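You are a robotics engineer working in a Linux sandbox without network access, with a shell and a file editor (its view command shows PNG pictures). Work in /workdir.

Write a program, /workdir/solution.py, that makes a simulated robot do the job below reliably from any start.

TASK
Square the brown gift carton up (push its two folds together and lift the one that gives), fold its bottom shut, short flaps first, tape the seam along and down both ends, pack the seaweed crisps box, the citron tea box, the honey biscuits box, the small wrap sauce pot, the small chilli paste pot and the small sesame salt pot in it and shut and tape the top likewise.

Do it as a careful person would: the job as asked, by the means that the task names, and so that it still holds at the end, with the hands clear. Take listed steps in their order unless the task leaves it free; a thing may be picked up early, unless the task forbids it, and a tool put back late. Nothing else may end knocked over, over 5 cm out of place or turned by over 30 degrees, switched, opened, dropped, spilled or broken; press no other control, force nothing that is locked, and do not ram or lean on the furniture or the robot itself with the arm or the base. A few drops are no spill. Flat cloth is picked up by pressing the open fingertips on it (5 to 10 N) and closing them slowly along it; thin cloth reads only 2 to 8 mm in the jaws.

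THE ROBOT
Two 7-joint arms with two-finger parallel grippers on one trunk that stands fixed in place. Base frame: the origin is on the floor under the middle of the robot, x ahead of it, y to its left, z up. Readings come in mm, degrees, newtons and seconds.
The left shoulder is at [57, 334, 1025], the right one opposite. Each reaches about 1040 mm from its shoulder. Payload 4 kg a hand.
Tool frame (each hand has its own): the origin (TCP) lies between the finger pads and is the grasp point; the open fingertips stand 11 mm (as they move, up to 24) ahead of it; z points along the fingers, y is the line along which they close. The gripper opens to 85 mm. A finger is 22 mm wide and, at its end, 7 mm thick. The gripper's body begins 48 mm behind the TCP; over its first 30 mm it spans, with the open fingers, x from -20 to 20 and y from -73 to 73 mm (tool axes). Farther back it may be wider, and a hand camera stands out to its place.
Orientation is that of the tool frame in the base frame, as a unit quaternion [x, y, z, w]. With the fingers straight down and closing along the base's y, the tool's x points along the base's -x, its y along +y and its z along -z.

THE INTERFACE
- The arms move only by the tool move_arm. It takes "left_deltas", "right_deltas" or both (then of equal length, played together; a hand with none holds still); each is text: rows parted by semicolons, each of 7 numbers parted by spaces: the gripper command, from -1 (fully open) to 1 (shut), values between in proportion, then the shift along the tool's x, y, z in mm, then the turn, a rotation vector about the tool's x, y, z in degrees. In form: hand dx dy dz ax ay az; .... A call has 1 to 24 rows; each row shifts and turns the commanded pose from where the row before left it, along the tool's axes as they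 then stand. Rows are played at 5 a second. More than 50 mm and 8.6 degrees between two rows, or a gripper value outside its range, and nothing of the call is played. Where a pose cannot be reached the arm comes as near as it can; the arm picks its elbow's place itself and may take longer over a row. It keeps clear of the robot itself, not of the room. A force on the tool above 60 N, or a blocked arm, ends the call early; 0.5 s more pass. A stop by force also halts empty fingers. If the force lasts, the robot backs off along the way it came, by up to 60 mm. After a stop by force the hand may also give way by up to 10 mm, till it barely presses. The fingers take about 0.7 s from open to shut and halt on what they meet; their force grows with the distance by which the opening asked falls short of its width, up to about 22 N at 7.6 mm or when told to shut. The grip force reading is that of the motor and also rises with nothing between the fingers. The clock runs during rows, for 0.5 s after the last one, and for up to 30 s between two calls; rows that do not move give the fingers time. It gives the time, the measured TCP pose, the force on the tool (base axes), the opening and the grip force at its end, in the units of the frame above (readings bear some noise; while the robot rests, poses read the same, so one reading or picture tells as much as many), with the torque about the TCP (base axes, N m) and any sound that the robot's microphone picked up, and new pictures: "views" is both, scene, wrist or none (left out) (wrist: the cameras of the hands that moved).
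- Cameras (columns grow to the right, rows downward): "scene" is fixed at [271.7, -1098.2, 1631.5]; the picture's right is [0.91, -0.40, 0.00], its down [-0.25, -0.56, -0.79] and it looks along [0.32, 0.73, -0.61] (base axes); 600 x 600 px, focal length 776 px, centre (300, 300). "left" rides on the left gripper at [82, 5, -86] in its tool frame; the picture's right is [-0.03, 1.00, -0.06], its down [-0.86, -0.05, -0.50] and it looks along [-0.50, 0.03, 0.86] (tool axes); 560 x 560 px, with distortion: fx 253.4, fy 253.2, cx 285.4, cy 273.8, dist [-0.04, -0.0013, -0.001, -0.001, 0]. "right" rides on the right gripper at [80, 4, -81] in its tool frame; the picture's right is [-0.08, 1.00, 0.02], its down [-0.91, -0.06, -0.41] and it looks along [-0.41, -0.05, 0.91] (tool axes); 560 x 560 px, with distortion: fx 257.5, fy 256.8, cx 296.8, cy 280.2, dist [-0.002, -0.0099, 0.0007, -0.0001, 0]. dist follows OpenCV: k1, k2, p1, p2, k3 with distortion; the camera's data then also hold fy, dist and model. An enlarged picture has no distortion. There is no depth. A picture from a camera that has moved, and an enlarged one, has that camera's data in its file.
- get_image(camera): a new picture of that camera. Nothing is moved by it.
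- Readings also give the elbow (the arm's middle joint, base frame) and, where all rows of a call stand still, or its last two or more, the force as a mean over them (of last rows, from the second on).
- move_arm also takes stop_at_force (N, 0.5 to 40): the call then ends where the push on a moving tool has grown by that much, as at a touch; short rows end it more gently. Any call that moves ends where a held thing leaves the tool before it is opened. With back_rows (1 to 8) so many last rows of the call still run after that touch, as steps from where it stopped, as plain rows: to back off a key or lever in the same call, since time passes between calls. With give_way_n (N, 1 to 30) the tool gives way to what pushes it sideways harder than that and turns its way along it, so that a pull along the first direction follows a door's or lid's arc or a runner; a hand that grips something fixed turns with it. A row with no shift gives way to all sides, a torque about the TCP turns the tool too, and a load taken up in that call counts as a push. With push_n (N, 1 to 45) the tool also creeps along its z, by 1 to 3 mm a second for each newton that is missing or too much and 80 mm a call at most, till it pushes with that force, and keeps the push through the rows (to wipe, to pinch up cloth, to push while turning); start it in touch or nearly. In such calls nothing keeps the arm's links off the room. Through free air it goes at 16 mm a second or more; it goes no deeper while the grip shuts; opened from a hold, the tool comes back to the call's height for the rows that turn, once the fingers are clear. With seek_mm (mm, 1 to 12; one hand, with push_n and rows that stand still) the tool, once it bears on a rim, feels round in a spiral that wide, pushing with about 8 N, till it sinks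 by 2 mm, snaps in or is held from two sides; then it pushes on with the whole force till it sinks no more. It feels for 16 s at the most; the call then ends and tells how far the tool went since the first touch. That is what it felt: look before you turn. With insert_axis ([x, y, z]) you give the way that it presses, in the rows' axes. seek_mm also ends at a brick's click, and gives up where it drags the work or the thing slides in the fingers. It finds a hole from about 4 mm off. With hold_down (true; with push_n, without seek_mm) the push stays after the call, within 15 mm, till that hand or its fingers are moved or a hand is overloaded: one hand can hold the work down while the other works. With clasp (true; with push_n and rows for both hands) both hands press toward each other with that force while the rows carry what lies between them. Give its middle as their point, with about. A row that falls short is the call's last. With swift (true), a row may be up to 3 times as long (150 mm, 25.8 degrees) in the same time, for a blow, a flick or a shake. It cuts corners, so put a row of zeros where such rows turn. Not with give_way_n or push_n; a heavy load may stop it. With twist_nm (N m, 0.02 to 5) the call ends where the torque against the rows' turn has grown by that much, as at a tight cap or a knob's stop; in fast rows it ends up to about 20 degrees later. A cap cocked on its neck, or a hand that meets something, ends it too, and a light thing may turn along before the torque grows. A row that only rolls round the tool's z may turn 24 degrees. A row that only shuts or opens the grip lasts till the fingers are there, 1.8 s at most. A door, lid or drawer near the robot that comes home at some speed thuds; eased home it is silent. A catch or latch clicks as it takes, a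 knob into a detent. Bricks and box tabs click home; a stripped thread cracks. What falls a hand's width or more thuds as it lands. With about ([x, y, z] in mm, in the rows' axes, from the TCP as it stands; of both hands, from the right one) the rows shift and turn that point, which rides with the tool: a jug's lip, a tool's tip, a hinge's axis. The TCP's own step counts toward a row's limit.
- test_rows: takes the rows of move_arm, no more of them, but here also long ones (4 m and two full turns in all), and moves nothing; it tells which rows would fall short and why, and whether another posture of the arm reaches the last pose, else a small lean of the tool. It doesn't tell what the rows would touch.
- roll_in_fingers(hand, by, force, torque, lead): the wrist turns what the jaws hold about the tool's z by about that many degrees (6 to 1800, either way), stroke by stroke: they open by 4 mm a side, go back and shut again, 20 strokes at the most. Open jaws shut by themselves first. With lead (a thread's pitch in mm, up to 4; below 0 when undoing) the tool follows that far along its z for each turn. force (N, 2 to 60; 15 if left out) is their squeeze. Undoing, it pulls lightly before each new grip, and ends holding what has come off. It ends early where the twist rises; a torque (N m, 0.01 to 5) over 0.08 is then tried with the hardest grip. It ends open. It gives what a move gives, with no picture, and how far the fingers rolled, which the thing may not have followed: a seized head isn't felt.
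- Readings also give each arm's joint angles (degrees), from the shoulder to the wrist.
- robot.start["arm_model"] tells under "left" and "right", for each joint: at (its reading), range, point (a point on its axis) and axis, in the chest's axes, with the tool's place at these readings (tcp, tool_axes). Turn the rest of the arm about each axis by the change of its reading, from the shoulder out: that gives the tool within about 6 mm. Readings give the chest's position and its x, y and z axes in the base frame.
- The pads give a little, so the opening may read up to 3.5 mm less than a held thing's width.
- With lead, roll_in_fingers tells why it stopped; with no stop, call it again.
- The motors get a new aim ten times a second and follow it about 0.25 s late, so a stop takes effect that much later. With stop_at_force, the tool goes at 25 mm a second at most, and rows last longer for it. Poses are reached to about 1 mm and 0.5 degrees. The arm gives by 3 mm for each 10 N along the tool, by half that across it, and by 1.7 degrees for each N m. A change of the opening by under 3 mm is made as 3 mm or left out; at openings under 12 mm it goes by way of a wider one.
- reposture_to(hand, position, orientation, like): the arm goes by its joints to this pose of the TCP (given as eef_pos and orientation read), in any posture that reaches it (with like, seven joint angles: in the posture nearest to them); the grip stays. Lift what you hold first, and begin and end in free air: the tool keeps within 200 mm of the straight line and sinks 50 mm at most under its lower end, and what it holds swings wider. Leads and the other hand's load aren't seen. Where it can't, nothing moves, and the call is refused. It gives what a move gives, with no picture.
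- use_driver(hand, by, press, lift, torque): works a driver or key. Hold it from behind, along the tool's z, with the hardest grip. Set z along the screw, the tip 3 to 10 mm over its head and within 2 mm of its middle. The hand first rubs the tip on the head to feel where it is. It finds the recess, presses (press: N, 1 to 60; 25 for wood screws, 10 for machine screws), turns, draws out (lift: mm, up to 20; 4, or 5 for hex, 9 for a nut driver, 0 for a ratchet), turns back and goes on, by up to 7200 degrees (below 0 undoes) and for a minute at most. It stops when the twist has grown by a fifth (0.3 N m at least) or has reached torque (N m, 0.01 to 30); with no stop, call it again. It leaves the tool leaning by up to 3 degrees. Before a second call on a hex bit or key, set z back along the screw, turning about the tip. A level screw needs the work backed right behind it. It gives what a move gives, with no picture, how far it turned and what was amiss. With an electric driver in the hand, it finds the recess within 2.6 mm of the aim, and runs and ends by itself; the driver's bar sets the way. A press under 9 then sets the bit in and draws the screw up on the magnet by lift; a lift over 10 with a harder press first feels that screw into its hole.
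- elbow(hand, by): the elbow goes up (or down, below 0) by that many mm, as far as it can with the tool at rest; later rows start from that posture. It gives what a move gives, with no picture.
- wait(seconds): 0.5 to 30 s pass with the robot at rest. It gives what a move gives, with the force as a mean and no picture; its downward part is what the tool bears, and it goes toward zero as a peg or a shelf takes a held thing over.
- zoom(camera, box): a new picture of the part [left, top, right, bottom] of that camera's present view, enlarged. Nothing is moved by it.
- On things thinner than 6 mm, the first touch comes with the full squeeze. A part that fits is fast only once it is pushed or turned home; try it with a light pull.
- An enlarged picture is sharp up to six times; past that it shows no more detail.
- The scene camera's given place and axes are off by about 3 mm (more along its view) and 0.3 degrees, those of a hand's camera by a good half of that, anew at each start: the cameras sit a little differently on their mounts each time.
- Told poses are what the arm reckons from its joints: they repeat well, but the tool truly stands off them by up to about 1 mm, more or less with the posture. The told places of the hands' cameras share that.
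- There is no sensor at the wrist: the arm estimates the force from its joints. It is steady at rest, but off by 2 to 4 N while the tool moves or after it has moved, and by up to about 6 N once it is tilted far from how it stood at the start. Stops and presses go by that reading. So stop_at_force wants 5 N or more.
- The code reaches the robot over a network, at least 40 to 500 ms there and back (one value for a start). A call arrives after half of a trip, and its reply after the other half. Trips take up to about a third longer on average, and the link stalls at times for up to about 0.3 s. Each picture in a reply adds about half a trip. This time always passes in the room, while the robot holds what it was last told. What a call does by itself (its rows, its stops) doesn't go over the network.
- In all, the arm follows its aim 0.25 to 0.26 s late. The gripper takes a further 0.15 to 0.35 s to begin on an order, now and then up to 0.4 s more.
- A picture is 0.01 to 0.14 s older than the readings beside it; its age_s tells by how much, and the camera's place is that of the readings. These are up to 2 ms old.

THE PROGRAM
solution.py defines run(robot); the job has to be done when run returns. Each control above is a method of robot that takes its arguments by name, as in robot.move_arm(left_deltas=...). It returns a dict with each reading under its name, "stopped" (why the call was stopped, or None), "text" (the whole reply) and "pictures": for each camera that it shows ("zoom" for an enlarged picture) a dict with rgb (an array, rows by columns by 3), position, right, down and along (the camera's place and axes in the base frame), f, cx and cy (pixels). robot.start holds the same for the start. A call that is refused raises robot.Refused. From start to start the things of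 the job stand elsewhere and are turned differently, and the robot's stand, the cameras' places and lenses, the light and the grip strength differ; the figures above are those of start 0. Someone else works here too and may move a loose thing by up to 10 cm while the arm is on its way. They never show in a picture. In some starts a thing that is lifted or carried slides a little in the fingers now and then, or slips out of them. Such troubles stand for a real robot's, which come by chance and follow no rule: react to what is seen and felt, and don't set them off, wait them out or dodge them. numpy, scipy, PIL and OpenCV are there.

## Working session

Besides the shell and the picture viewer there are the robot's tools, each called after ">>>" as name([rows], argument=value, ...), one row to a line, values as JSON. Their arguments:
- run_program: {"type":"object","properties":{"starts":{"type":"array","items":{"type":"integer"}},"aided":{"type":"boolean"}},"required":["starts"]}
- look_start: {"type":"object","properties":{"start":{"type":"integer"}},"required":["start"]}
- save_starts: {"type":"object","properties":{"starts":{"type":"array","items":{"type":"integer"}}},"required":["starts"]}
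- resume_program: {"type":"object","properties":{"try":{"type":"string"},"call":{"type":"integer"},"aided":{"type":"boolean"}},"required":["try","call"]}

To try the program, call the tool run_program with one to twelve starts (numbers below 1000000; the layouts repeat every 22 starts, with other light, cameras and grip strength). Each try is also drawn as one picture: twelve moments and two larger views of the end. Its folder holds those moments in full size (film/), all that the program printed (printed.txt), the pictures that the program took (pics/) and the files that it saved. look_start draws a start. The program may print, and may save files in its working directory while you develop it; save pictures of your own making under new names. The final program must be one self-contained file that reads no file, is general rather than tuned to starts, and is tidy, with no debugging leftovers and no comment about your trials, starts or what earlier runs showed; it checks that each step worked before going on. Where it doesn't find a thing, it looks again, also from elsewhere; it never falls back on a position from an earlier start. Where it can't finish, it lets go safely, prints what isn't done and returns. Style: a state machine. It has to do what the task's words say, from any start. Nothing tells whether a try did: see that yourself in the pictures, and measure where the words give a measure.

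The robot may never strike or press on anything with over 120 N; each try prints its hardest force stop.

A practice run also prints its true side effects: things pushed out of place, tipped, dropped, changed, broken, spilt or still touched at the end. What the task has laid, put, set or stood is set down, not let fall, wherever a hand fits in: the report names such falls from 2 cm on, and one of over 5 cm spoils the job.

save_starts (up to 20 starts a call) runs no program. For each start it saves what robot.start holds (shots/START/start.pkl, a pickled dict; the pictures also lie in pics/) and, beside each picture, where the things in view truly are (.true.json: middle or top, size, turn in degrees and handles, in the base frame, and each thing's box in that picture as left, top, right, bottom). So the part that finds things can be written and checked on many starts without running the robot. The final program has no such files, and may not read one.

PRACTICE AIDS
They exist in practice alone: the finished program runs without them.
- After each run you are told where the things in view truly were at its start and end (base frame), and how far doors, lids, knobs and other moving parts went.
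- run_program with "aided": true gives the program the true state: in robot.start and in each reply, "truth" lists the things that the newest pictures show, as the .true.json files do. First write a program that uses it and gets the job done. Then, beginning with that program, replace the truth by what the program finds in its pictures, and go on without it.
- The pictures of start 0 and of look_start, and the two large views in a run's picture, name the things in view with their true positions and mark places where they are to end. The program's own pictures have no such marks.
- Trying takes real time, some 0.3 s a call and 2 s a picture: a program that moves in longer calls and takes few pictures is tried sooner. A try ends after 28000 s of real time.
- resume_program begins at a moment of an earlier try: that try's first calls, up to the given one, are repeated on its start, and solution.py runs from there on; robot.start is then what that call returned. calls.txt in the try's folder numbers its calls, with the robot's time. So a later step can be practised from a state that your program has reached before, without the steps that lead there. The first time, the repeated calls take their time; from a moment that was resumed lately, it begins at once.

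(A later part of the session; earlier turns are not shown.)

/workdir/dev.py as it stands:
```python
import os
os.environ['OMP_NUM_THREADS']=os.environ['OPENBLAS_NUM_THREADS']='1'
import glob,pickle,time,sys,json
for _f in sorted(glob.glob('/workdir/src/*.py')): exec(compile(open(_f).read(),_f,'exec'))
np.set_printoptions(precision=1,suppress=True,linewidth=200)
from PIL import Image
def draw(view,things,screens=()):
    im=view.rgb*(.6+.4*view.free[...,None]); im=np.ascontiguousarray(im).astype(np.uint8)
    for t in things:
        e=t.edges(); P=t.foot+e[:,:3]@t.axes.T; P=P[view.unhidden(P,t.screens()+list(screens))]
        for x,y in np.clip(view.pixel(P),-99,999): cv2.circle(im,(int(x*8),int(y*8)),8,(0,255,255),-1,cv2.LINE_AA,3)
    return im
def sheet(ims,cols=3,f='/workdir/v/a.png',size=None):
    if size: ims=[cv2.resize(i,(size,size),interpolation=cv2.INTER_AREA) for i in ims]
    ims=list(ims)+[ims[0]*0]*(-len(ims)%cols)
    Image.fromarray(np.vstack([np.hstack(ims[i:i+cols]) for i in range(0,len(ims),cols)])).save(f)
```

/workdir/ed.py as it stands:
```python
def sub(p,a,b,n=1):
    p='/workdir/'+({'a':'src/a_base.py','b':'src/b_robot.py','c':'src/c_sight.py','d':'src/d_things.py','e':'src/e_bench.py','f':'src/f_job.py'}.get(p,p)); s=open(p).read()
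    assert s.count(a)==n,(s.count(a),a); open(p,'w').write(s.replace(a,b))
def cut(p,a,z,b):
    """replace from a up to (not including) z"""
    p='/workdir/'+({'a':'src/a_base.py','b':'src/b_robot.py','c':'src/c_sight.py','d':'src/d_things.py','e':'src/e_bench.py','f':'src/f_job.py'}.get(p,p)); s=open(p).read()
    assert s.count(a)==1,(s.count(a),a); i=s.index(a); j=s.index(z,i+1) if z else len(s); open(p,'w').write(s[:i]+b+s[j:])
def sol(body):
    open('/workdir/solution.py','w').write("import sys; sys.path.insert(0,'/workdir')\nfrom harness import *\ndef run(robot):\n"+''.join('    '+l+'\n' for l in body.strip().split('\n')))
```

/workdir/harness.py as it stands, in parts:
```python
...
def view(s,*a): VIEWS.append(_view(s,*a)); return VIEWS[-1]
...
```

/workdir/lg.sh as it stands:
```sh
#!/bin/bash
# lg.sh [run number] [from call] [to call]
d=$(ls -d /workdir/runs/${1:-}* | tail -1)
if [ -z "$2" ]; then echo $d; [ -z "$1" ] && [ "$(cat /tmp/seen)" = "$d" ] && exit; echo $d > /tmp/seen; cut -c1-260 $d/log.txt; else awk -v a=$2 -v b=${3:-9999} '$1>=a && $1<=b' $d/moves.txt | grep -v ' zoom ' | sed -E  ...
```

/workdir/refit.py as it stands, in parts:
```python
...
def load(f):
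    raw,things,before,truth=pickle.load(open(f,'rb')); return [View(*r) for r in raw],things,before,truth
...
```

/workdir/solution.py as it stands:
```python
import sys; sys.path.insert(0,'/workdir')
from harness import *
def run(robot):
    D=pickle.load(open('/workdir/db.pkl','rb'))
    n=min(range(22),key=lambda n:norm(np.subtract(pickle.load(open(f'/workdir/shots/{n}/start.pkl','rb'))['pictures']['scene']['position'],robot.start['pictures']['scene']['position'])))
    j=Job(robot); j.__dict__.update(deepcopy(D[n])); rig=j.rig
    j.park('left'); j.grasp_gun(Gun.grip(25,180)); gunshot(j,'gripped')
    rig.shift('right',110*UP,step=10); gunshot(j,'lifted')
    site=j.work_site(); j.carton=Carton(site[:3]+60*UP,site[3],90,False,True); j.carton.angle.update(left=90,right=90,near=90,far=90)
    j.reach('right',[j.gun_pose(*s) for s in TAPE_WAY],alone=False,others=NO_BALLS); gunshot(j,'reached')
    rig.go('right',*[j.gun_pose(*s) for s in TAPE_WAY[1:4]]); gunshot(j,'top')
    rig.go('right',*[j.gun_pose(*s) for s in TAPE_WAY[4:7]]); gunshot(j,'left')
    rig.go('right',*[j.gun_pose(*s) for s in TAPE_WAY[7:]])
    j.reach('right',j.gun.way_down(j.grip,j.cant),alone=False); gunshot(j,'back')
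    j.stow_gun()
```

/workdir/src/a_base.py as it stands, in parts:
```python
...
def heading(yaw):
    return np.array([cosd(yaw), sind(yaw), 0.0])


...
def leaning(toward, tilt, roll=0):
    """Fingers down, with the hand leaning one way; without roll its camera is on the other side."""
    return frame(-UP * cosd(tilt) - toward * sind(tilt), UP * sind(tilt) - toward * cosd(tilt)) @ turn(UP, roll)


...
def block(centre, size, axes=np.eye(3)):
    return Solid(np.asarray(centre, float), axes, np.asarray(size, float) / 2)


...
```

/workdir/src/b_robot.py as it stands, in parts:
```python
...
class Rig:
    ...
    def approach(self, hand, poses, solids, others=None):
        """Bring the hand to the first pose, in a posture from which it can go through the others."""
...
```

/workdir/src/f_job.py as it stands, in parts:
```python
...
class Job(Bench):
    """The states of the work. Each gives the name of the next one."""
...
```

>>> run_program(starts=[2,7,10,13,17,20], aided=true)

```text
start 2: the program ran to its end; ended at 74 s after 28 calls; force stops 0; side effects: none; picture: runs/045_start2/film.png
truly, at the start (base frame, mm): brown gift carton middle [669.0, -205.0, 748.0], turned -92.0 degrees; seaweed crisps box middle [694.0, 50.0, 768.0], turned 136.0 degrees; brown gift carton inside top [629.0, -204.0, 830.0], turned -92.0 degrees; citron tea box middle [765.0, 76.0, 768.0], turned -46.0 degrees; honey biscuits box middle [617.0, 16.0, 768.0], turned 133.0 degrees; small wrap sauce pot middle [651.0, 115.0, 768.0], turned 30.0 degrees; small chilli paste pot middle [725.0, 161.0, 768.0], turned 15.0 degrees; small sesame salt pot middle [579.0, 106.0, 768.0], turned 179.0 degrees; brown gift carton left bottom flap middle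 [588.0, -177.0, 755.0], turned to 0.0 degrees (shut 90.0, open 0.0); brown gift carton front bottom flap middle [583.0, -202.0, 748.0], turned to 0.0 degrees (shut 90.0, open 0.0); brown gift carton left wall middle [670.0, -180.0, 755.0], turned to 2.0 degrees (shut 90.0, open 0.0); brown gift carton back bottom flap middle [576.0, -361.0, 757.0], turned to 0.0 degrees (shut 90.0, open 0.0); brown gift carton right bottom flap middle [579.0, -387.0, 751.0], turned to -0.0 degrees (shut 90.0, open 0.0); brown gift carton back wall middle [662.0, -365.0, 757.0], turned to 178.0 degrees (shut 90.0, open 0.0); brown gift carton left top flap middle [752.0, -183.0, 755.0], turned to 0.0 degrees (shut 90.0, open 0.0); goods tray middle [680.0, 85.0, 752.0], turned 115.0 degrees
truly, at the end (base frame, mm): brown gift carton middle [669.0, -205.0, 748.0], turned -92.0 degrees; seaweed crisps box middle [694.0, 50.0, 768.0], turned 136.0 degrees; brown gift carton inside top [629.0, -204.0, 830.0], turned -92.0 degrees; citron tea box middle [765.0, 76.0, 768.0], turned -46.0 degrees; honey biscuits box middle [617.0, 16.0, 768.0], turned 133.0 degrees; small wrap sauce pot middle [651.0, 115.0, 768.0], turned 30.0 degrees; small chilli paste pot middle [725.0, 161.0, 768.0], turned 15.0 degrees; small sesame salt pot middle [579.0, 106.0, 768.0], turned 179.0 degrees; red tape gun middle [723.0, -569.0, 775.0], turned 6.0 degrees; brown gift carton right wall middle [661.0, -390.0, 751.0], turned to 2.0 degrees (shut 90.0, open 0.0); brown gift carton right top flap middle [744.0, -393.0, 751.0], turned to -0.0 degrees (shut 90.0, open 0.0); brown gift carton back wall middle [662.0, -365.0, 757.0], turned to 178.0 degrees (shut 90.0, open 0.0); brown gift carton right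 bottom flap middle [579.0, -387.0, 751.0], turned to -0.0 degrees (shut 90.0, open 0.0); brown gift carton back top flap middle [749.0, -368.0, 757.0], turned to 0.0 degrees (shut 90.0, open 0.0); brown gift carton back bottom flap middle [576.0, -361.0, 757.0], turned to 0.0 degrees (shut 90.0, open 0.0); brown gift carton front top flap middle [755.0, -209.0, 748.0], turned to 0.0 degrees (shut 90.0, open 0.0)
truly, parts that move: brown gift carton left bottom flap turns from 90 (shut) to 0 (open) degrees: 0 at the start, 0 to 0 on the way, 0 at the end; brown gift carton front bottom flap turns from 90 (shut) to 0 (open) degrees: 0 at the start, 0 to 0 on the way, 0 at the end; brown gift carton left wall turns from 90 (shut) to 0 (open) degrees: 2 at the start, 2 to 2 on the way, 2 at the end; brown gift carton back bottom flap turns from 90 (shut) to 0 (open) degrees: 0 at the start, 0 to 0 on the way, 0 at the end; brown gift carton right bottom flap turns from 90 (shut) to 0 (open) degrees: -0 at the start, -0 to -0 on the way, -0 at the end; brown gift carton back wall turns from 90 (shut) to 0 (open) degrees: 178 at the start, 178 to 178 on the way, 178 at the end; brown gift carton left top flap turns from 90 (shut) to 0 (open) degrees: 0 at the start, 0 to 0 on the way, 0 at the end; brown gift carton right wall turns from 90 (shut) to 0 (open) degrees: 2 at the start, 2 to 2 on the way, 2 at the end

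start 7: the program ran to its end; ended at 76 s after 32 calls; force stops 0; side effects: cart was pushed out of place; picture: runs/045_start7/film.png
truly, at the start (base frame, mm): seaweed crisps box middle [621.0, 26.0, 763.0], turned -165.0 degrees; brown gift carton inside top [571.0, -394.0, 824.0], turned -76.0 degrees; citron tea box middle [737.0, -97.0, 763.0], turned -163.0 degrees; honey biscuits box middle [678.0, -36.0, 763.0], turned 167.0 degrees; small wrap sauce pot middle [800.0, -20.0, 763.0], turned 4.0 degrees; small chilli paste pot middle [694.0, 86.0, 763.0], turned 31.0 degrees; small sesame salt pot middle [732.0, 24.0, 763.0], turned -8.0 degrees; brown gift carton left bottom flap middle [524.0, -380.0, 749.0], turned to 0.0 degrees (shut 90.0, open 0.0); brown gift carton front bottom flap middle [526.0, -405.0, 743.0], turned to 0.0 degrees (shut 90.0, open 0.0); brown gift carton left wall middle [604.0, -360.0, 749.0], turned to 2.0 degrees (shut 90.0, open 0.0); brown gift carton back bottom flap middle [563.0, -560.0, 752.0], turned to 0.0 degrees (shut 90.0, open 0.0); brown gift carton left top flap middle [684.0, -341.0, 749.0], turned to 0.0 degrees (shut 90.0, open 0.0); brown gift carton front top flap middle [694.0, -364.0, 743.0], turned to 0.0 degrees (shut 90.0, open 0.0); brown gift carton back wall middle [647.0, -540.0, 752.0], turned to 178.0 degrees (shut 90.0, open 0.0); brown gift carton right bottom flap middle [573.0, -584.0, 746.0], turned to -0.0 degrees (shut 90.0, open 0.0); brown gift carton back top flap middle [731.0, -520.0, 752.0], turned to 0.0 degrees (shut 90.0, open 0.0)
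truly, at the end (base frame, mm): seaweed crisps box middle [621.0, 26.0, 763.0], turned -165.0 degrees; brown gift carton inside top [571.0, -394.0, 824.0], turned -76.0 degrees; citron tea box middle [737.0, -97.0, 763.0], turned -163.0 degrees; honey biscuits box middle [678.0, -36.0, 763.0], turned 167.0 degrees; small wrap sauce pot middle [800.0, -20.0, 763.0], turned 4.0 degrees; small chilli paste pot middle [694.0, 86.0, 763.0], turned 31.0 degrees; small sesame salt pot middle [732.0, 24.0, 763.0], turned -8.0 degrees; red tape gun middle [689.0, -736.0, 770.0], turned 38.0 degrees; brown gift carton right bottom flap middle [573.0, -584.0, 746.0], turned to -0.0 degrees (shut 90.0, open 0.0); brown gift carton right wall middle [653.0, -565.0, 746.0], turned to 2.0 degrees (shut 90.0, open 0.0); brown gift carton back bottom flap middle [563.0, -560.0, 752.0], turned to 0.0 degrees (shut 90.0, open 0.0); brown gift carton back wall middle [647.0, -540.0, 752.0], turned to 178.0 degrees (shut 90.0, open 0.0); brown gift carton back top flap middle [731.0, -520.0, 752.0], turned to 0.0 degrees (shut 90.0, open 0.0); brown gift carton front bottom flap middle [526.0, -405.0, 743.0], turned to 0.0 degrees (shut 90.0, open 0.0); brown gift carton left bottom flap middle [524.0, -380.0, 749.0], turned to 0.0 degrees (shut 90.0, open 0.0); brown gift carton left wall middle [604.0, -360.0, 749.0], turned to 2.0 degrees (shut 90.0, open 0.0)
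truly, parts that move: brown gift carton left bottom flap turns from 90 (shut) to 0 (open) degrees: 0 at the start, 0 to 0 on the way, 0 at the end; brown gift carton front bottom flap turns from 90 (shut) to 0 (open) degrees: 0 at the start, 0 to 0 on the way, 0 at the end; brown gift carton left wall turns from 90 (shut) to 0 (open) degrees: 2 at the start, 2 to 2 on the way, 2 at the end; brown gift carton back bottom flap turns from 90 (shut) to 0 (open) degrees: 0 at the start, 0 to 0 on the way, 0 at the end; brown gift carton left top flap turns from 90 (shut) to 0 (open) degrees: 0 at the start, 0 to 0 on the way, 0 at the end; brown gift carton front top flap turns from 90 (shut) to 0 (open) degrees: 0 at the start, 0 to 0 on the way, 0 at the end; brown gift carton back wall turns from 90 (shut) to 0 (open) degrees: 178 at the start, 178 to 178 on the way, 178 at the end; brown gift carton right bottom flap turns from 90 (shut) to 0 (open) degrees: -0 at the start, -0 to -0 on the way, -0 at the end

start 10: the program ran to its end; ended at 76 s after 31 calls; force stops 0; side effects: none; picture: runs/045_start10/film.png
truly, at the start (base frame, mm): brown gift carton middle [675.0, -108.0, 734.0], turned -112.0 degrees; seaweed crisps box middle [807.0, 122.0, 754.0], turned 82.0 degrees; brown gift carton inside top [639.0, -94.0, 815.0], turned -112.0 degrees; citron tea box middle [652.0, 158.0, 754.0], turned 76.0 degrees; honey biscuits box middle [730.0, 124.0, 754.0], turned 165.0 degrees; small wrap sauce pot middle [632.0, 75.0, 754.0], turned -100.0 degrees; small chilli paste pot middle [791.0, 31.0, 754.0], turned 107.0 degrees; small sesame salt pot middle [704.0, 48.0, 754.0], turned -167.0 degrees; brown gift carton back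 bottom flap middle [536.0, -225.0, 743.0], turned to 0.0 degrees (shut 90.0, open 0.0); brown gift carton right bottom flap middle [530.0, -249.0, 737.0], turned to -0.0 degrees (shut 90.0, open 0.0); brown gift carton front bottom flap middle [595.0, -76.0, 734.0], turned to 0.0 degrees (shut 90.0, open 0.0); brown gift carton left bottom flap middle [608.0, -54.0, 740.0], turned to 0.0 degrees (shut 90.0, open 0.0); goods tray middle [713.0, 104.0, 738.0], turned -107.0 degrees; brown gift carton back wall middle [616.0, -257.0, 743.0], turned to 178.0 degrees (shut 90.0, open 0.0); brown gift carton left wall middle [685.0, -85.0, 740.0], turned to 2.0 degrees (shut 90.0, open 0.0); brown gift carton back top flap middle [696.0, -289.0, 743.0], turned to 0.0 degrees (shut 90.0, open 0.0)
truly, at the end (base frame, mm): brown gift carton middle [675.0, -108.0, 734.0], turned -112.0 degrees; seaweed crisps box middle [807.0, 122.0, 754.0], turned 82.0 degrees; brown gift carton inside top [639.0, -94.0, 815.0], turned -112.0 degrees; citron tea box middle [652.0, 158.0, 754.0], turned 76.0 degrees; honey biscuits box middle [730.0, 124.0, 754.0], turned 165.0 degrees; small wrap sauce pot middle [632.0, 75.0, 754.0], turned -100.0 degrees; small chilli paste pot middle [791.0, 31.0, 754.0], turned 107.0 degrees; small sesame salt pot middle [704.0, 48.0, 754.0], turned -167.0 degrees; red tape gun middle [662.0, -484.0, 761.0], turned 2.0 degrees; brown gift carton right top flap middle [683.0, -311.0, 737.0], turned to -0.0 degrees (shut 90.0, open 0.0); brown gift carton right wall middle [606.0, -280.0, 737.0], turned to 2.0 degrees (shut 90.0, open 0.0); brown gift carton back top flap middle [696.0, -289.0, 743.0], turned to 0.0 degrees (shut 90.0, open 0.0);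 brown gift carton back wall middle [616.0, -257.0, 743.0], turned to 178.0 degrees (shut 90.0, open 0.0); brown gift carton right bottom flap middle [530.0, -249.0, 737.0], turned to -0.0 degrees (shut 90.0, open 0.0); brown gift carton back bottom flap middle [536.0, -225.0, 743.0], turned to 0.0 degrees (shut 90.0, open 0.0); brown gift carton front top flap middle [755.0, -140.0, 734.0], turned to 0.0 degrees (shut 90.0, open 0.0)
truly, parts that move: brown gift carton back bottom flap turns from 90 (shut) to 0 (open) degrees: 0 at the start, 0 to 0 on the way, 0 at the end; brown gift carton right bottom flap turns from 90 (shut) to 0 (open) degrees: -0 at the start, -0 to -0 on the way, -0 at the end; brown gift carton front bottom flap turns from 90 (shut) to 0 (open) degrees: 0 at the start, 0 to 0 on the way, 0 at the end; brown gift carton left bottom flap turns from 90 (shut) to 0 (open) degrees: 0 at the start, 0 to 0 on the way, 0 at the end; brown gift carton back wall turns from 90 (shut) to 0 (open) degrees: 178 at the start, 178 to 178 on the way, 178 at the end; brown gift carton left wall turns from 90 (shut) to 0 (open) degrees: 2 at the start, 2 to 2 on the way, 2 at the end; brown gift carton back top flap turns from 90 (shut) to 0 (open) degrees: 0 at the start, 0 to 0 on the way, 0 at the end; brown gift carton left top flap turns from 90 (shut) to 0 (open) degrees: 0 at the start, 0 to 0 on the way, 0 at the end

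start 13: the program ran to its end; ended at 72 s after 27 calls; force stops 0; side effects: none; picture: runs/045_start13/film.png
truly, at the start (base frame, mm): brown gift carton middle [646.0, -16.0, 739.0], turned -79.0 degrees; seaweed crisps box middle [583.0, 181.0, 759.0], turned 112.0 degrees; brown gift carton inside top [607.0, -24.0, 820.0], turned -79.0 degrees; citron tea box middle [748.0, 171.0, 759.0], turned -89.0 degrees; honey biscuits box middle [648.0, 179.0, 759.0], turned 108.0 degrees; small wrap sauce pot middle [592.0, 265.0, 759.0], turned 16.0 degrees; small chilli paste pot middle [762.0, 264.0, 759.0], turned 179.0 degrees; small sesame salt pot middle [686.0, 263.0, 759.0], turned -40.0 degrees; brown gift carton left bottom flap middle [560.0, -7.0, 745.0], turned to 0.0 degrees (shut 90.0, open 0.0); brown gift carton front bottom flap middle [561.0, -33.0, 739.0], turned to 0.0 degrees (shut 90.0, open 0.0); goods tray middle [671.0, 217.0, 743.0], turned 84.0 degrees; brown gift carton back bottom flap middle [592.0, -189.0, 748.0], turned to 0.0 degrees (shut 90.0, open 0.0); brown gift carton left wall middle [641.0, 9.0, 745.0], turned to 2.0 degrees (shut 90.0, open 0.0); brown gift carton right bottom flap middle [600.0, -213.0, 741.0], turned to -0.0 degrees (shut 90.0, open 0.0); brown gift carton back wall middle [676.0, -173.0, 748.0], turned to 178.0 degrees (shut 90.0, open 0.0); brown gift carton right wall middle [681.0, -198.0, 741.0], turned to 2.0 degrees (shut 90.0, open 0.0)
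truly, at the end (base frame, mm): brown gift carton middle [646.0, -16.0, 739.0], turned -79.0 degrees; seaweed crisps box middle [583.0, 181.0, 759.0], turned 112.0 degrees; brown gift carton inside top [607.0, -24.0, 820.0], turned -79.0 degrees; citron tea box middle [748.0, 171.0, 759.0], turned -89.0 degrees; honey biscuits box middle [648.0, 179.0, 759.0], turned 108.0 degrees; small wrap sauce pot middle [592.0, 265.0, 759.0], turned 16.0 degrees; small chilli paste pot middle [762.0, 264.0, 759.0], turned 179.0 degrees; small sesame salt pot middle [686.0, 263.0, 759.0], turned -40.0 degrees; red tape gun middle [721.0, -345.0, 766.0], turned 12.0 degrees; brown gift carton right wall middle [681.0, -198.0, 741.0], turned to 2.0 degrees (shut 90.0, open 0.0); brown gift carton right bottom flap middle [600.0, -213.0, 741.0], turned to -0.0 degrees (shut 90.0, open 0.0); brown gift carton back wall middle [676.0, -173.0, 748.0], turned to 178.0 degrees (shut 90.0, open 0.0); brown gift carton back bottom flap middle [592.0, -189.0, 748.0], turned to 0.0 degrees (shut 90.0, open 0.0); brown gift carton right top flap middle [762.0, -182.0, 741.0], turned to -0.0 degrees (shut 90.0, open 0.0); brown gift carton back top flap middle [761.0, -156.0, 748.0], turned to 0.0 degrees (shut 90.0, open 0.0); brown gift carton front bottom flap middle [561.0, -33.0, 739.0], turned to 0.0 degrees (shut 90.0, open 0.0)
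truly, parts that move: brown gift carton left bottom flap turns from 90 (shut) to 0 (open) degrees: 0 at the start, 0 to 0 on the way, 0 at the end; brown gift carton front bottom flap turns from 90 (shut) to 0 (open) degrees: 0 at the start, 0 to 0 on the way, 0 at the end; brown gift carton back bottom flap turns from 90 (shut) to 0 (open) degrees: 0 at the start, 0 to 0 on the way, 0 at the end; brown gift carton left wall turns from 90 (shut) to 0 (open) degrees: 2 at the start, 2 to 2 on the way, 2 at the end; brown gift carton right bottom flap turns from 90 (shut) to 0 (open) degrees: -0 at the start, -0 to -0 on the way, -0 at the end; brown gift carton back wall turns from 90 (shut) to 0 (open) degrees: 178 at the start, 178 to 178 on the way, 178 at the end; brown gift carton right wall turns from 90 (shut) to 0 (open) degrees: 2 at the start, 2 to 2 on the way, 2 at the end; brown gift carton left top flap turns from 90 (shut) to 0 (open) degrees: 0 at the start, 0 to 0 on the way, 0 at the end

start 17: the program ran to its end; ended at 69 s after 28 calls; force stops 0; side effects: none; picture: runs/045_start17/film.png
truly, at the start (base frame, mm): brown gift carton middle [656.0, -323.0, 744.0], turned -98.0 degrees; seaweed crisps box middle [758.0, 34.0, 765.0], turned 90.0 degrees; brown gift carton inside top [617.0, -317.0, 826.0], turned -98.0 degrees; citron tea box middle [763.0, -40.0, 765.0], turned 7.0 degrees; honey biscuits box middle [771.0, -100.0, 765.0], turned 7.0 degrees; small wrap sauce pot middle [698.0, -133.0, 765.0], turned 27.0 degrees; small chilli paste pot middle [666.0, -54.0, 765.0], turned 65.0 degrees; small sesame salt pot middle [662.0, 26.0, 765.0], turned 43.0 degrees; brown gift carton left bottom flap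 middle [578.0, -286.0, 751.0], turned to 0.0 degrees (shut 90.0, open 0.0); brown gift carton front bottom flap middle [570.0, -311.0, 744.0], turned to 0.0 degrees (shut 90.0, open 0.0); brown gift carton back bottom flap middle [548.0, -469.0, 754.0], turned to 0.0 degrees (shut 90.0, open 0.0); brown gift carton left wall middle [659.0, -298.0, 751.0], turned to 2.0 degrees (shut 90.0, open 0.0); brown gift carton right bottom flap middle [548.0, -494.0, 747.0], turned to -0.0 degrees (shut 90.0, open 0.0); brown gift carton back wall middle [633.0, -481.0, 754.0], turned to 178.0 degrees (shut 90.0, open 0.0); brown gift carton right wall middle [630.0, -506.0, 747.0], turned to 2.0 degrees (shut 90.0, open 0.0); brown gift carton left top flap middle [741.0, -310.0, 751.0], turned to 0.0 degrees (shut 90.0, open 0.0)
truly, at the end (base frame, mm): brown gift carton middle [656.0, -323.0, 744.0], turned -98.0 degrees; seaweed crisps box middle [758.0, 34.0, 765.0], turned 90.0 degrees; citron tea box middle [763.0, -40.0, 765.0], turned 7.0 degrees; honey biscuits box middle [771.0, -100.0, 765.0], turned 7.0 degrees; small wrap sauce pot middle [698.0, -133.0, 765.0], turned 27.0 degrees; small chilli paste pot middle [666.0, -54.0, 765.0], turned 65.0 degrees; small sesame salt pot middle [662.0, 26.0, 765.0], turned 43.0 degrees; red tape gun middle [632.0, -687.0, 772.0], turned -5.0 degrees; brown gift carton right wall middle [630.0, -506.0, 747.0], turned to 2.0 degrees (shut 90.0, open 0.0); brown gift carton right bottom flap middle [548.0, -494.0, 747.0], turned to -0.0 degrees (shut 90.0, open 0.0); brown gift carton back wall middle [633.0, -481.0, 754.0], turned to 178.0 degrees (shut 90.0, open 0.0); brown gift carton right top flap middle [711.0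, -518.0, 747.0], turned to -0.0 degrees (shut 90.0, open 0.0); brown gift carton back bottom flap middle [548.0, -469.0, 754.0], turned to 0.0 degrees (shut 90.0, open 0.0); brown gift carton back top flap middle [719.0, -493.0, 754.0], turned to 0.0 degrees (shut 90.0, open 0.0); brown gift carton front bottom flap middle [570.0, -311.0, 744.0], turned to 0.0 degrees (shut 90.0, open 0.0); brown gift carton front top flap middle [741.0, -335.0, 744.0], turned to 0.0 degrees (shut 90.0, open 0.0)
truly, parts that move: brown gift carton left bottom flap turns from 90 (shut) to 0 (open) degrees: 0 at the start, 0 to 0 on the way, 0 at the end; brown gift carton front bottom flap turns from 90 (shut) to 0 (open) degrees: 0 at the start, 0 to 0 on the way, 0 at the end; brown gift carton back bottom flap turns from 90 (shut) to 0 (open) degrees: 0 at the start, 0 to 0 on the way, 0 at the end; brown gift carton left wall turns from 90 (shut) to 0 (open) degrees: 2 at the start, 2 to 2 on the way, 2 at the end; brown gift carton right bottom flap turns from 90 (shut) to 0 (open) degrees: -0 at the start, -0 to -0 on the way, -0 at the end; brown gift carton back wall turns from 90 (shut) to 0 (open) degrees: 178 at the start, 178 to 178 on the way, 178 at the end; brown gift carton right wall turns from 90 (shut) to 0 (open) degrees: 2 at the start, 2 to 2 on the way, 2 at the end; brown gift carton left top flap turns from 90 (shut) to 0 (open) degrees: 0 at the start, 0 to 0 on the way, 0 at the end

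start 20: the program crashed; ended at 12 s after 4 calls; force stops 0; side effects: none; picture: runs/045_start20/film.png
truly, at the start (base frame, mm): brown gift carton middle [672.0, -316.0, 734.0], turned -124.0 degrees; seaweed crisps box middle [799.0, -65.0, 754.0], turned 126.0 degrees; brown gift carton inside top [640.0, -294.0, 815.0], turned -124.0 degrees; citron tea box middle [711.0, -60.0, 754.0], turned 84.0 degrees; honey biscuits box middle [629.0, -47.0, 754.0], turned -102.0 degrees; small wrap sauce pot middle [740.0, 17.0, 754.0], turned 63.0 degrees; small chilli paste pot middle [812.0, 16.0, 754.0], turned -68.0 degrees; small sesame salt pot middle [647.0, 37.0, 754.0], turned 103.0 degrees; brown gift carton back bottom flap middle [512.0, -400.0, 743.0], turned to 0.0 degrees (shut 90.0, open 0.0); brown gift carton back wall middle [583.0, -448.0, 743.0], turned to 178.0 degrees (shut 90.0, open 0.0); brown gift carton front bottom flap middle [601.0, -267.0, 734.0], turned to 0.0 degrees (shut 90.0, open 0.0); brown gift carton left bottom flap middle [618.0, -249.0, 740.0], turned to 0.0 degrees (shut 90.0, open 0.0); brown gift carton left wall middle [686.0, -295.0, 740.0], turned to 2.0 degrees (shut 90.0, open 0.0); brown gift carton back top flap middle [655.0, -496.0, 743.0], turned to 0.0 degrees (shut 90.0, open 0.0); goods tray middle [722.0, -31.0, 738.0], turned 84.0 degrees; brown gift carton front top flap middle [744.0, -364.0, 734.0], turned to 0.0 degrees (shut 90.0, open 0.0)
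truly, at the end (base frame, mm): brown gift carton middle [672.0, -316.0, 734.0], turned -124.0 degrees; seaweed crisps box middle [799.0, -65.0, 754.0], turned 126.0 degrees; brown gift carton inside top [640.0, -294.0, 815.0], turned -124.0 degrees; citron tea box middle [711.0, -60.0, 754.0], turned 84.0 degrees; honey biscuits box middle [629.0, -47.0, 754.0], turned -102.0 degrees; small wrap sauce pot middle [740.0, 17.0, 754.0], turned 63.0 degrees; small chilli paste pot middle [812.0, 16.0, 754.0], turned -68.0 degrees; small sesame salt pot middle [647.0, 37.0, 754.0], turned 103.0 degrees; red tape gun middle [677.0, -699.0, 761.0], turned 6.0 degrees; brown gift carton right top flap middle [638.0, -515.0, 736.0], turned to -0.0 degrees (shut 90.0, open 0.0); brown gift carton back top flap middle [655.0, -496.0, 743.0], turned to 0.0 degrees (shut 90.0, open 0.0); brown gift carton right wall middle [569.0, -469.0, 736.0], turned to 2.0 degrees (shut 90.0, open 0.0); brown gift carton back wall middle [583.0, -448.0, 743.0], turned to 178.0 degrees (shut 90.0, open 0.0); brown gift carton back bottom flap middle [512.0, -400.0, 743.0], turned to 0.0 degrees (shut 90.0, open 0.0); brown gift carton front top flap middle [744.0, -364.0, 734.0], turned to 0.0 degrees (shut 90.0, open 0.0); brown gift carton left top flap middle [755.0, -341.0, 740.0], turned to 0.0 degrees (shut 90.0, open 0.0)
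truly, parts that move: brown gift carton back bottom flap turns from 90 (shut) to 0 (open) degrees: 0 at the start, 0 to 0 on the way, 0 at the end; brown gift carton back wall turns from 90 (shut) to 0 (open) degrees: 178 at the start, 178 to 178 on the way, 178 at the end; brown gift carton front bottom flap turns from 90 (shut) to 0 (open) degrees: 0 at the start, 0 to 0 on the way, 0 at the end; brown gift carton left bottom flap turns from 90 (shut) to 0 (open) degrees: 0 at the start, 0 to 0 on the way, 0 at the end; brown gift carton left wall turns from 90 (shut) to 0 (open) degrees: 2 at the start, 2 to 2 on the way, 2 at the end; brown gift carton back top flap turns from 90 (shut) to 0 (open) degrees: 0 at the start, 0 to 0 on the way, 0 at the end; brown gift carton front top flap turns from 90 (shut) to 0 (open) degrees: 0 at the start, 0 to 0 on the way, 0 at the end; brown gift carton left top flap turns from 90 (shut) to 0 (open) degrees: 0 at the start, 0 to 0 on the way, 0 at the end
Traceback (most recent call last):
  File "solution.py", line 7, in run
    j.park('left'); j.grasp_gun(Gun.grip(25,180)); gunshot(j,'gripped')
                    ~~~~~~~~~~~^^^^^^^^^^^^^^^^^^
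  File "/workdir/src/f_job.py", line 381, in grasp_gun
    self.confirm(self.gun, 'right')
    ~~~~~~~~~~~~^^^^^^^^^^^^^^^^^^^
  File "/workdir/harness.py", line 51, in g
    try: r=f(s,t,*a,**k); return r
           ~^^^^^^^^^^^^
  File "/workdir/src/e_bench.py", line 118, in confirm
    raise Trouble('the %s is not where it was' % thing.NAME)
dev.Trouble: the tape gun is not where it was
```

```bash
cd /workdir; for d in runs/045*; do echo $d; grep -v confirm $d/log.txt; done
```

```text
runs/045_start10
  G 7 gripped [2.5 1.2 28.9] [-91.1 -16.7 28.9] th-0.0 23.7
  G 9 lifted [2.1 1.3 28.1] [-91.5 -16. 29.8] th1.0 23.7
   REFUSED reposture_to right it found no way there; nothing moved
   REFUSED reposture_to right it found no way there; nothing moved
   REFUSED reposture_to right it found no way there; nothing moved
  G 15 reached [2.7 0.9 27.4] [-90.6 -15.7 31.6] th2.6 23.6
  G 17 top [3.2 0.8 26.4] [-90.7 -16.6 31.] th2.8 23.5
  G 19 left [7.4 0.7 27.] [-85.9 -15.9 31.8] th3.0 23.2
  G 23 back [8.4 0.8 10.] [-77.3 -16.2 46.7] th23.2 23.7
runs/045_start13
  G 7 gripped [2.1 1.7 30.6] [-91.5 -17. 30.3] th-0.2 34.3
  G 9 lifted [2.8 1. 30.3] [-90.6 -16.5 30.2] th-0.1 33.4
   REFUSED reposture_to right it found no way there; nothing moved
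  G 13 reached [2.5 0.2 29.3] [-91.3 -17. 29.8] th0.3 33.4
  G 15 top [2.4 1. 31.4] [-91.3 -16.9 30.] th-0.9 33.4
  G 17 left [2.2 -0.3 31.] [-90.6 -17.7 30.5] th-0.3 33.9
  G 21 back [2.6 0.9 28.9] [-90.9 -16.3 29.7] th0.5 34.2
runs/045_start17
  G 8 gripped [1.9 0.2 29.] [-91. -17.1 29.2] th0.1 29.5
  G 10 lifted [2. 0.5 28.7] [-90.9 -16.8 28.5] th-0.2 29.5
   REFUSED reposture_to right it found no way there; nothing moved
  G 14 reached [1.2 -0.2 27.4] [-92.8 -17. 28.2] th0.5 29.4
  G 16 top [1.6 0.6 28.] [-92. -15.8 28.1] th0.1 30.5
  G 18 left [2.6 0.3 27.3] [-91.9 -17. 28.3] th0.6 29.8
  G 22 back [3. -0.1 28.6] [-91. -16.4 29.2] th0.4 30.4
runs/045_start2
  G 8 gripped [1.9 1.4 27.8] [-91.4 -16.2 27.8] th-0.0 34.0
  G 10 lifted [2. 1.1 28.5] [-91.2 -16.5 28.6] th0.1 33.5
   REFUSED reposture_to right it found no way there; nothing moved
  G 14 reached [2.6 0.8 28.9] [-91.4 -16. 28.6] th-0.2 33.6
  G 16 top [2.3 0.7 27.7] [-91.5 -16.2 27.5] th-0.1 34.1
  G 18 left [1.8 0.2 28.1] [-91.7 -16.6 28.3] th0.1 33.7
  G 22 back [2.2 0.8 28.4] [-91.2 -16.4 27.8] th-0.4 32.8
runs/045_start20
runs/045_start7
  G 7 gripped [4.9 0.7 31.4] [-88.3 -16.3 30.4] th-0.6 37.1
  G 9 lifted [4.9 1.2 30.] [-88.2 -16. 29.8] th-0.2 37.7
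  G 13 reached [0.2 0.4 45.2] [-89.1 -17.4 18.6] th-16.5 38.1
  G 15 top [0.4 -0.1 44.4] [-89.3 -17.7 17.4] th-16.8 38.3
  G 17 left [0.8 -0.4 45.] [-88.5 -17.7 19.] th-16.2 37.7
   REFUSED reposture_to right it found no way there; nothing moved
   REFUSED reposture_to right it found no way there; nothing moved
   REFUSED reposture_to right it found no way there; nothing moved
  G 24 back [10.4 1.3 22.2] [-79.6 -16.3 46.8] th15.3 37.4
```

View /workdir/runs/045_start7/film.png

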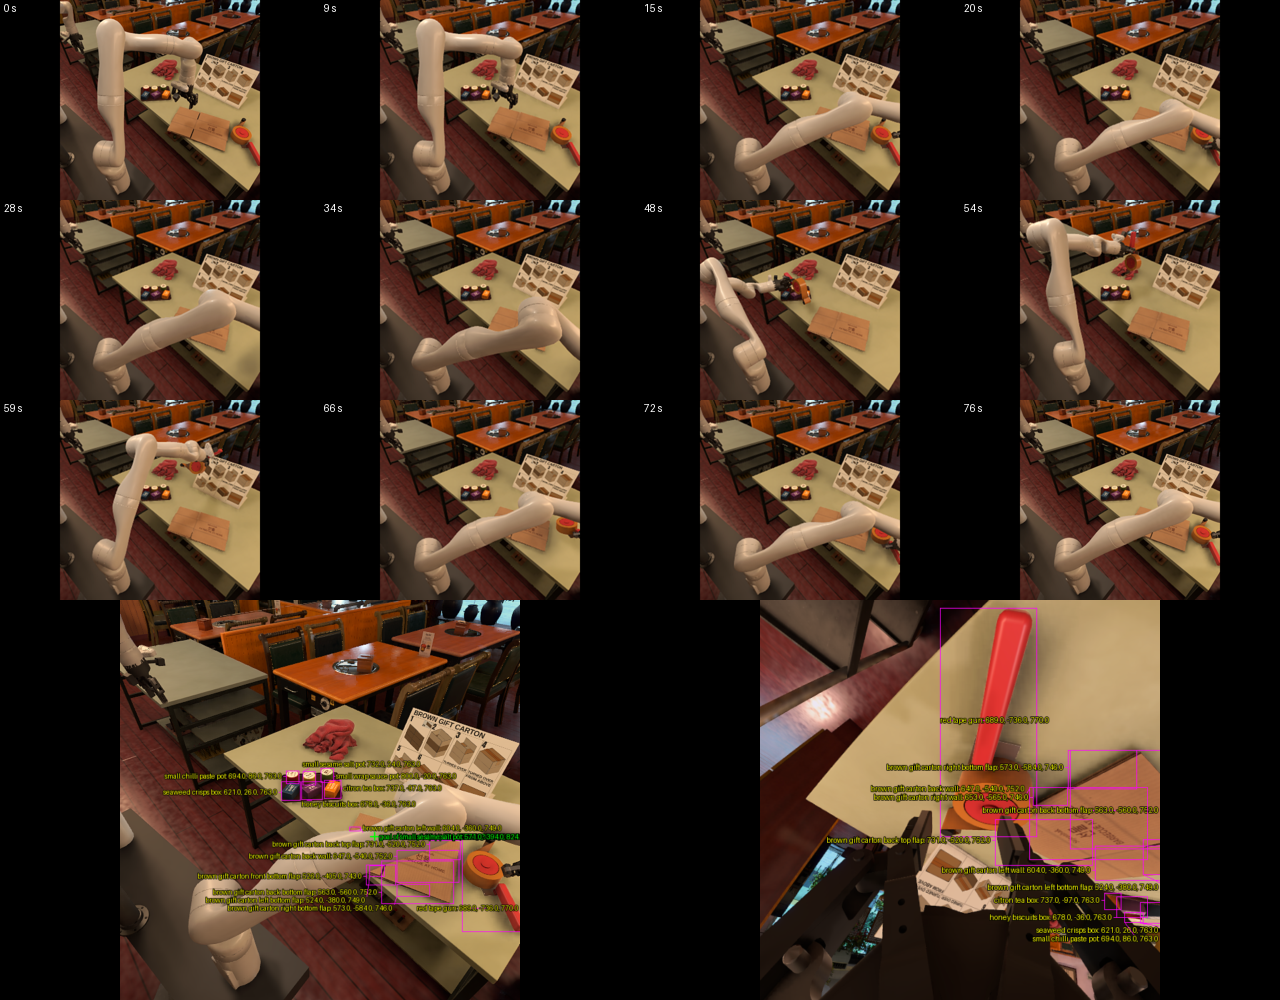

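```bash
cd /workdir; Q=1 ./lg.sh 045_start7 1 40; cat runs/045_start20/log.txt; ls runs/045_start20 runs/045_start7/film; ./py -c "
from dev import *
D=pickle.load(open('db.pkl','rb')); print(D[20]['gun'].foot,D[20]['gun'].yaw, D[7]['table'].foot,D[7]['table'].yaw)"
```

```text
1 repo run:7 l p[439. 525.2 1084.5] lag F[0.5 -1.5 -2.] w85.0/0.1 q[-74 11 -49 93 2 66 26] 
2 move grasp_gun:380 r p[506.5 -384.2 995.6] lag[0.1 0.1 0.] F[0. -0.7 -0.9] w50.4/0.0 q[34 32 67 90 -30 77 -144] 
3 repo grasp_gun:380 r p[659. -782.6 886.9] lag F[0.4 -0.6 -1.9] w50.4/0.1 q[-40 64 28 36 -52 78 -76] 
5 move grasp_gun:382 r p[658.8 -781.1 776.3] lag[0.2 0.2 -0.7] F[-0.6 -1.7 0.4] w50.4/0.1 q[-39 70 25 43 -54 67 -69] 
6 move grasp_gun:383 r p[659.3 -780.6 781.5] lag[0.7 0.7 4.5] F[0.2 0.1 3.9] w22.0/37.1 q[-39 70 25 43 -54 68 -69] 
8 move run:8 r p[658.4 -780.8 886.1] lag[-0.2 0.5 -0.9] F[1.6 0.5 -5.1] w22.0/37.7 q[-40 64 26 38 -50 77 -76] 
10 repo run:10 r p[527.8 -962.8 928.3] lag F[1.6 -1.1 -5.5] w22.0/37.1 q[-48 56 26 46 -37 58 -75] 
11 repo run:10 r p[568.9 -1059. 997.4] lag F[3.2 -1.3 -5.5] w22.0/38.4 q[-60 54 0 68 51 -18 -98] 
12 repo run:10 r p[634.9 -691.8 1001.] lag F[1.7 1.1 -4.4] w22.0/38.1 q[-68 52 -18 82 102 -62 -108] 
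14 move run:11 r p[634.4 -459.8 1096.9] lag[-0.1 -0.1 0.2] F[1.4 -0.2 -6.] w22.0/38.3 q[-34 12 -13 120 48 -22 -30] 
16 move run:12 r p[634. -43.1 922.] lag[-0.5 0.3 -1.] F[3.6 1.1 -5.6] w22.0/37.7 q[75 66 33 93 -100 -57 108] 
18 move run:13 r p[634.6 -88.3 1134.3] lag[0.1 -0.4 -0.1] F[2.2 0.7 -4.9] w22.0/37.8 q[71 24 35 101 -104 -40 101] 
19 repo run:14 r p[760.6 -109.5 1145.5] lag F[2. 1.5 -6.3] w22.0/38.3 q[51 30 31 90 -95 -22 73] 
20 repo run:14 r p[859.1 -182. 1130.1] lag F[1.3 0.2 -6.5] w22.0/37.6 q[35 38 33 79 -93 -1 49] 
21 repo run:14 r p[913. -302.7 1085.9] lag F[1.2 1.2 -6.2] w22.0/37.7 q[15 44 28 68 -74 17 11] 
22 repo run:14 r p[902.8 -461.8 1019.3] lag F[1.6 0.5 -5.2] w22.0/38.2 q[-4 50 26 58 -65 37 -18] 
23 repo run:14 r p[658.6 -781.5 887.1] lag F[1.4 0.2 -5.6] w22.0/37.4 q[-41 64 22 36 -46 76 -78] 
25 repo stow_gun:448 r p[658.8 -781.5 887.] lag F[0.2 -0.9 -4.9] w22.0/37.4 q[-41 64 22 37 -47 76 -77] 
26 move stow_gun:449 r p[658.8 -782.2 803.] lag[0.2 -0.9 1.] F[0.8 -1.4 -2.4] w22.0/37.5 q[-41 68 20 43 -49 67 -71] 
27 move stow_gun:450 r p[659.5 -781.2 778.] lag[0.9 0.1 16.] F[0.6 -2.5 -0.3] w22.0/38.0 q[-41 71 20 41 -48 67 -71] stopped in row 13 (right hand): the force on the tool changed by as much as was asked; the com
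28 move stow_gun:451 r p[659.4 -781.1 777.9] lag[-0.1 0.1 -0.1] F[1.4 -1.3 -1.7] w50.8/0.0 q[-41 70 20 42 -48 66 -71] 
29 move stow_gun:453 r p[657.4 -780.5 886.] lag[-1.2 0.8 -1.] F[0.6 -1.8 -1.8] w50.4/0.0 q[-41 62 21 40 -46 74 -76] 
   4 confirm tape gun [676.3 -698.1 732.] 6.1 s=0.59 err [-0.7 0.9 0.] 0
runs/045_start20:
calls.txt
film
film.png
log.txt
moves.txt
o_004_confirm.jpg
pics
printed.txt
solution.py
v_004_confirm.pkl

runs/045_start7/film:
00_0s.png
01_9s.png
02_15s.png
03_20s.png
04_28s.png
05_34s.png
06_48s.png
07_54s.png
08_59s.png
09_66s.png
10_72s.png
11_76s.png
[ 661.7 -693.8  732. ] 7.28669735297295 [ 486.2 -455.4  741. ] -9.097215861351211
```

```bash
cd /workdir; cat > e1.py <<'EOF'
from ed import *
sol('''
j=Job(robot); rig=j.rig; unknown=[block((900, 0, 440), (1100, 3000, 880))]; out=[]
for h,p,yaw,tilt in (('right',(600,-600,1200),-70,70),('right',(300,-700,1200),-70,70),('right',(100,-750,1200),-140,75),('left',(600,500,1200),70,70),('left',(300,600,1200),70,70),('left',(100,750,1200),140,75)):
    pose=np.array(p,float),leaning(heading(yaw+180),tilt)
    rig.approach(h,[pose,pose],unknown); v=rig.view(h); out.append(v)
pickle.dump([v.raw for v in out],open('pan.pkl','wb')); sheet([np.clip((v.rgb/255)**.6*255,0,255).astype(np.uint8) for v in out],3,'pan.jpg')
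log([(k,t) for k,t in TRUTH.items() if 'carton' not in k and 'pot' not in k and 'box' not in k])
''')
EOF
./py e1.py
```

```text
(no output)
```

>>> run_program(starts=[7], aided=true)

```text
start 7: the program ran to its end; ended at 25 s after 15 calls; force stops 0; side effects: none; picture: runs/046_start7/film.png
truly, at the start (base frame, mm): seaweed crisps box middle [621.0, 26.0, 763.0], turned -165.0 degrees; brown gift carton inside top [571.0, -394.0, 824.0], turned -76.0 degrees; citron tea box middle [737.0, -97.0, 763.0], turned -163.0 degrees; honey biscuits box middle [678.0, -36.0, 763.0], turned 167.0 degrees; small wrap sauce pot middle [800.0, -20.0, 763.0], turned 4.0 degrees; small chilli paste pot middle [694.0, 86.0, 763.0], turned 31.0 degrees; small sesame salt pot middle [732.0, 24.0, 763.0], turned -8.0 degrees; brown gift carton left bottom flap middle [524.0, -380.0, 749.0], turned to 0.0 degrees (shut 90.0, open 0.0); brown gift carton front bottom flap middle [526.0, -405.0, 743.0], turned to 0.0 degrees (shut 90.0, open 0.0); brown gift carton left wall middle [604.0, -360.0, 749.0], turned to 2.0 degrees (shut 90.0, open 0.0); brown gift carton back bottom flap middle [563.0, -560.0, 752.0], turned to 0.0 degrees (shut 90.0, open 0.0); brown gift carton left top flap middle [684.0, -341.0, 749.0], turned to 0.0 degrees (shut 90.0, open 0.0); brown gift carton front top flap middle [694.0, -364.0, 743.0], turned to 0.0 degrees (shut 90.0, open 0.0); brown gift carton back wall middle [647.0, -540.0, 752.0], turned to 178.0 degrees (shut 90.0, open 0.0); brown gift carton right bottom flap middle [573.0, -584.0, 746.0], turned to -0.0 degrees (shut 90.0, open 0.0); brown gift carton back top flap middle [731.0, -520.0, 752.0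], turned to 0.0 degrees (shut 90.0, open 0.0)
truly, at the end (base frame, mm): seaweed crisps box middle [621.0, 26.0, 763.0], turned -165.0 degrees; brown gift carton inside top [571.0, -394.0, 824.0], turned -76.0 degrees; citron tea box middle [737.0, -97.0, 763.0], turned -163.0 degrees; honey biscuits box middle [678.0, -36.0, 763.0], turned 167.0 degrees; small wrap sauce pot middle [800.0, -20.0, 763.0], turned 4.0 degrees; small chilli paste pot middle [694.0, 86.0, 763.0], turned 31.0 degrees; small sesame salt pot middle [732.0, 24.0, 763.0], turned -8.0 degrees
truly, parts that move: brown gift carton left bottom flap turns from 90 (shut) to 0 (open) degrees: 0 at the start, 0 to 0 on the way, 0 at the end; brown gift carton front bottom flap turns from 90 (shut) to 0 (open) degrees: 0 at the start, 0 to 0 on the way, 0 at the end; brown gift carton left wall turns from 90 (shut) to 0 (open) degrees: 2 at the start, 2 to 2 on the way, 2 at the end; brown gift carton back bottom flap turns from 90 (shut) to 0 (open) degrees: 0 at the start, 0 to 0 on the way, 0 at the end; brown gift carton left top flap turns from 90 (shut) to 0 (open) degrees: 0 at the start, 0 to 0 on the way, 0 at the end; brown gift carton front top flap turns from 90 (shut) to 0 (open) degrees: 0 at the start, 0 to 0 on the way, 0 at the end; brown gift carton back wall turns from 90 (shut) to 0 (open) degrees: 178 at the start, 178 to 178 on the way, 178 at the end; brown gift carton right bottom flap turns from 90 (shut) to 0 (open) degrees: -0 at the start, -0 to -0 on the way, -0 at the end
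```

```bash
cd /workdir; cat runs/046*/log.txt | cut -c1-900
```

```text
[]
```

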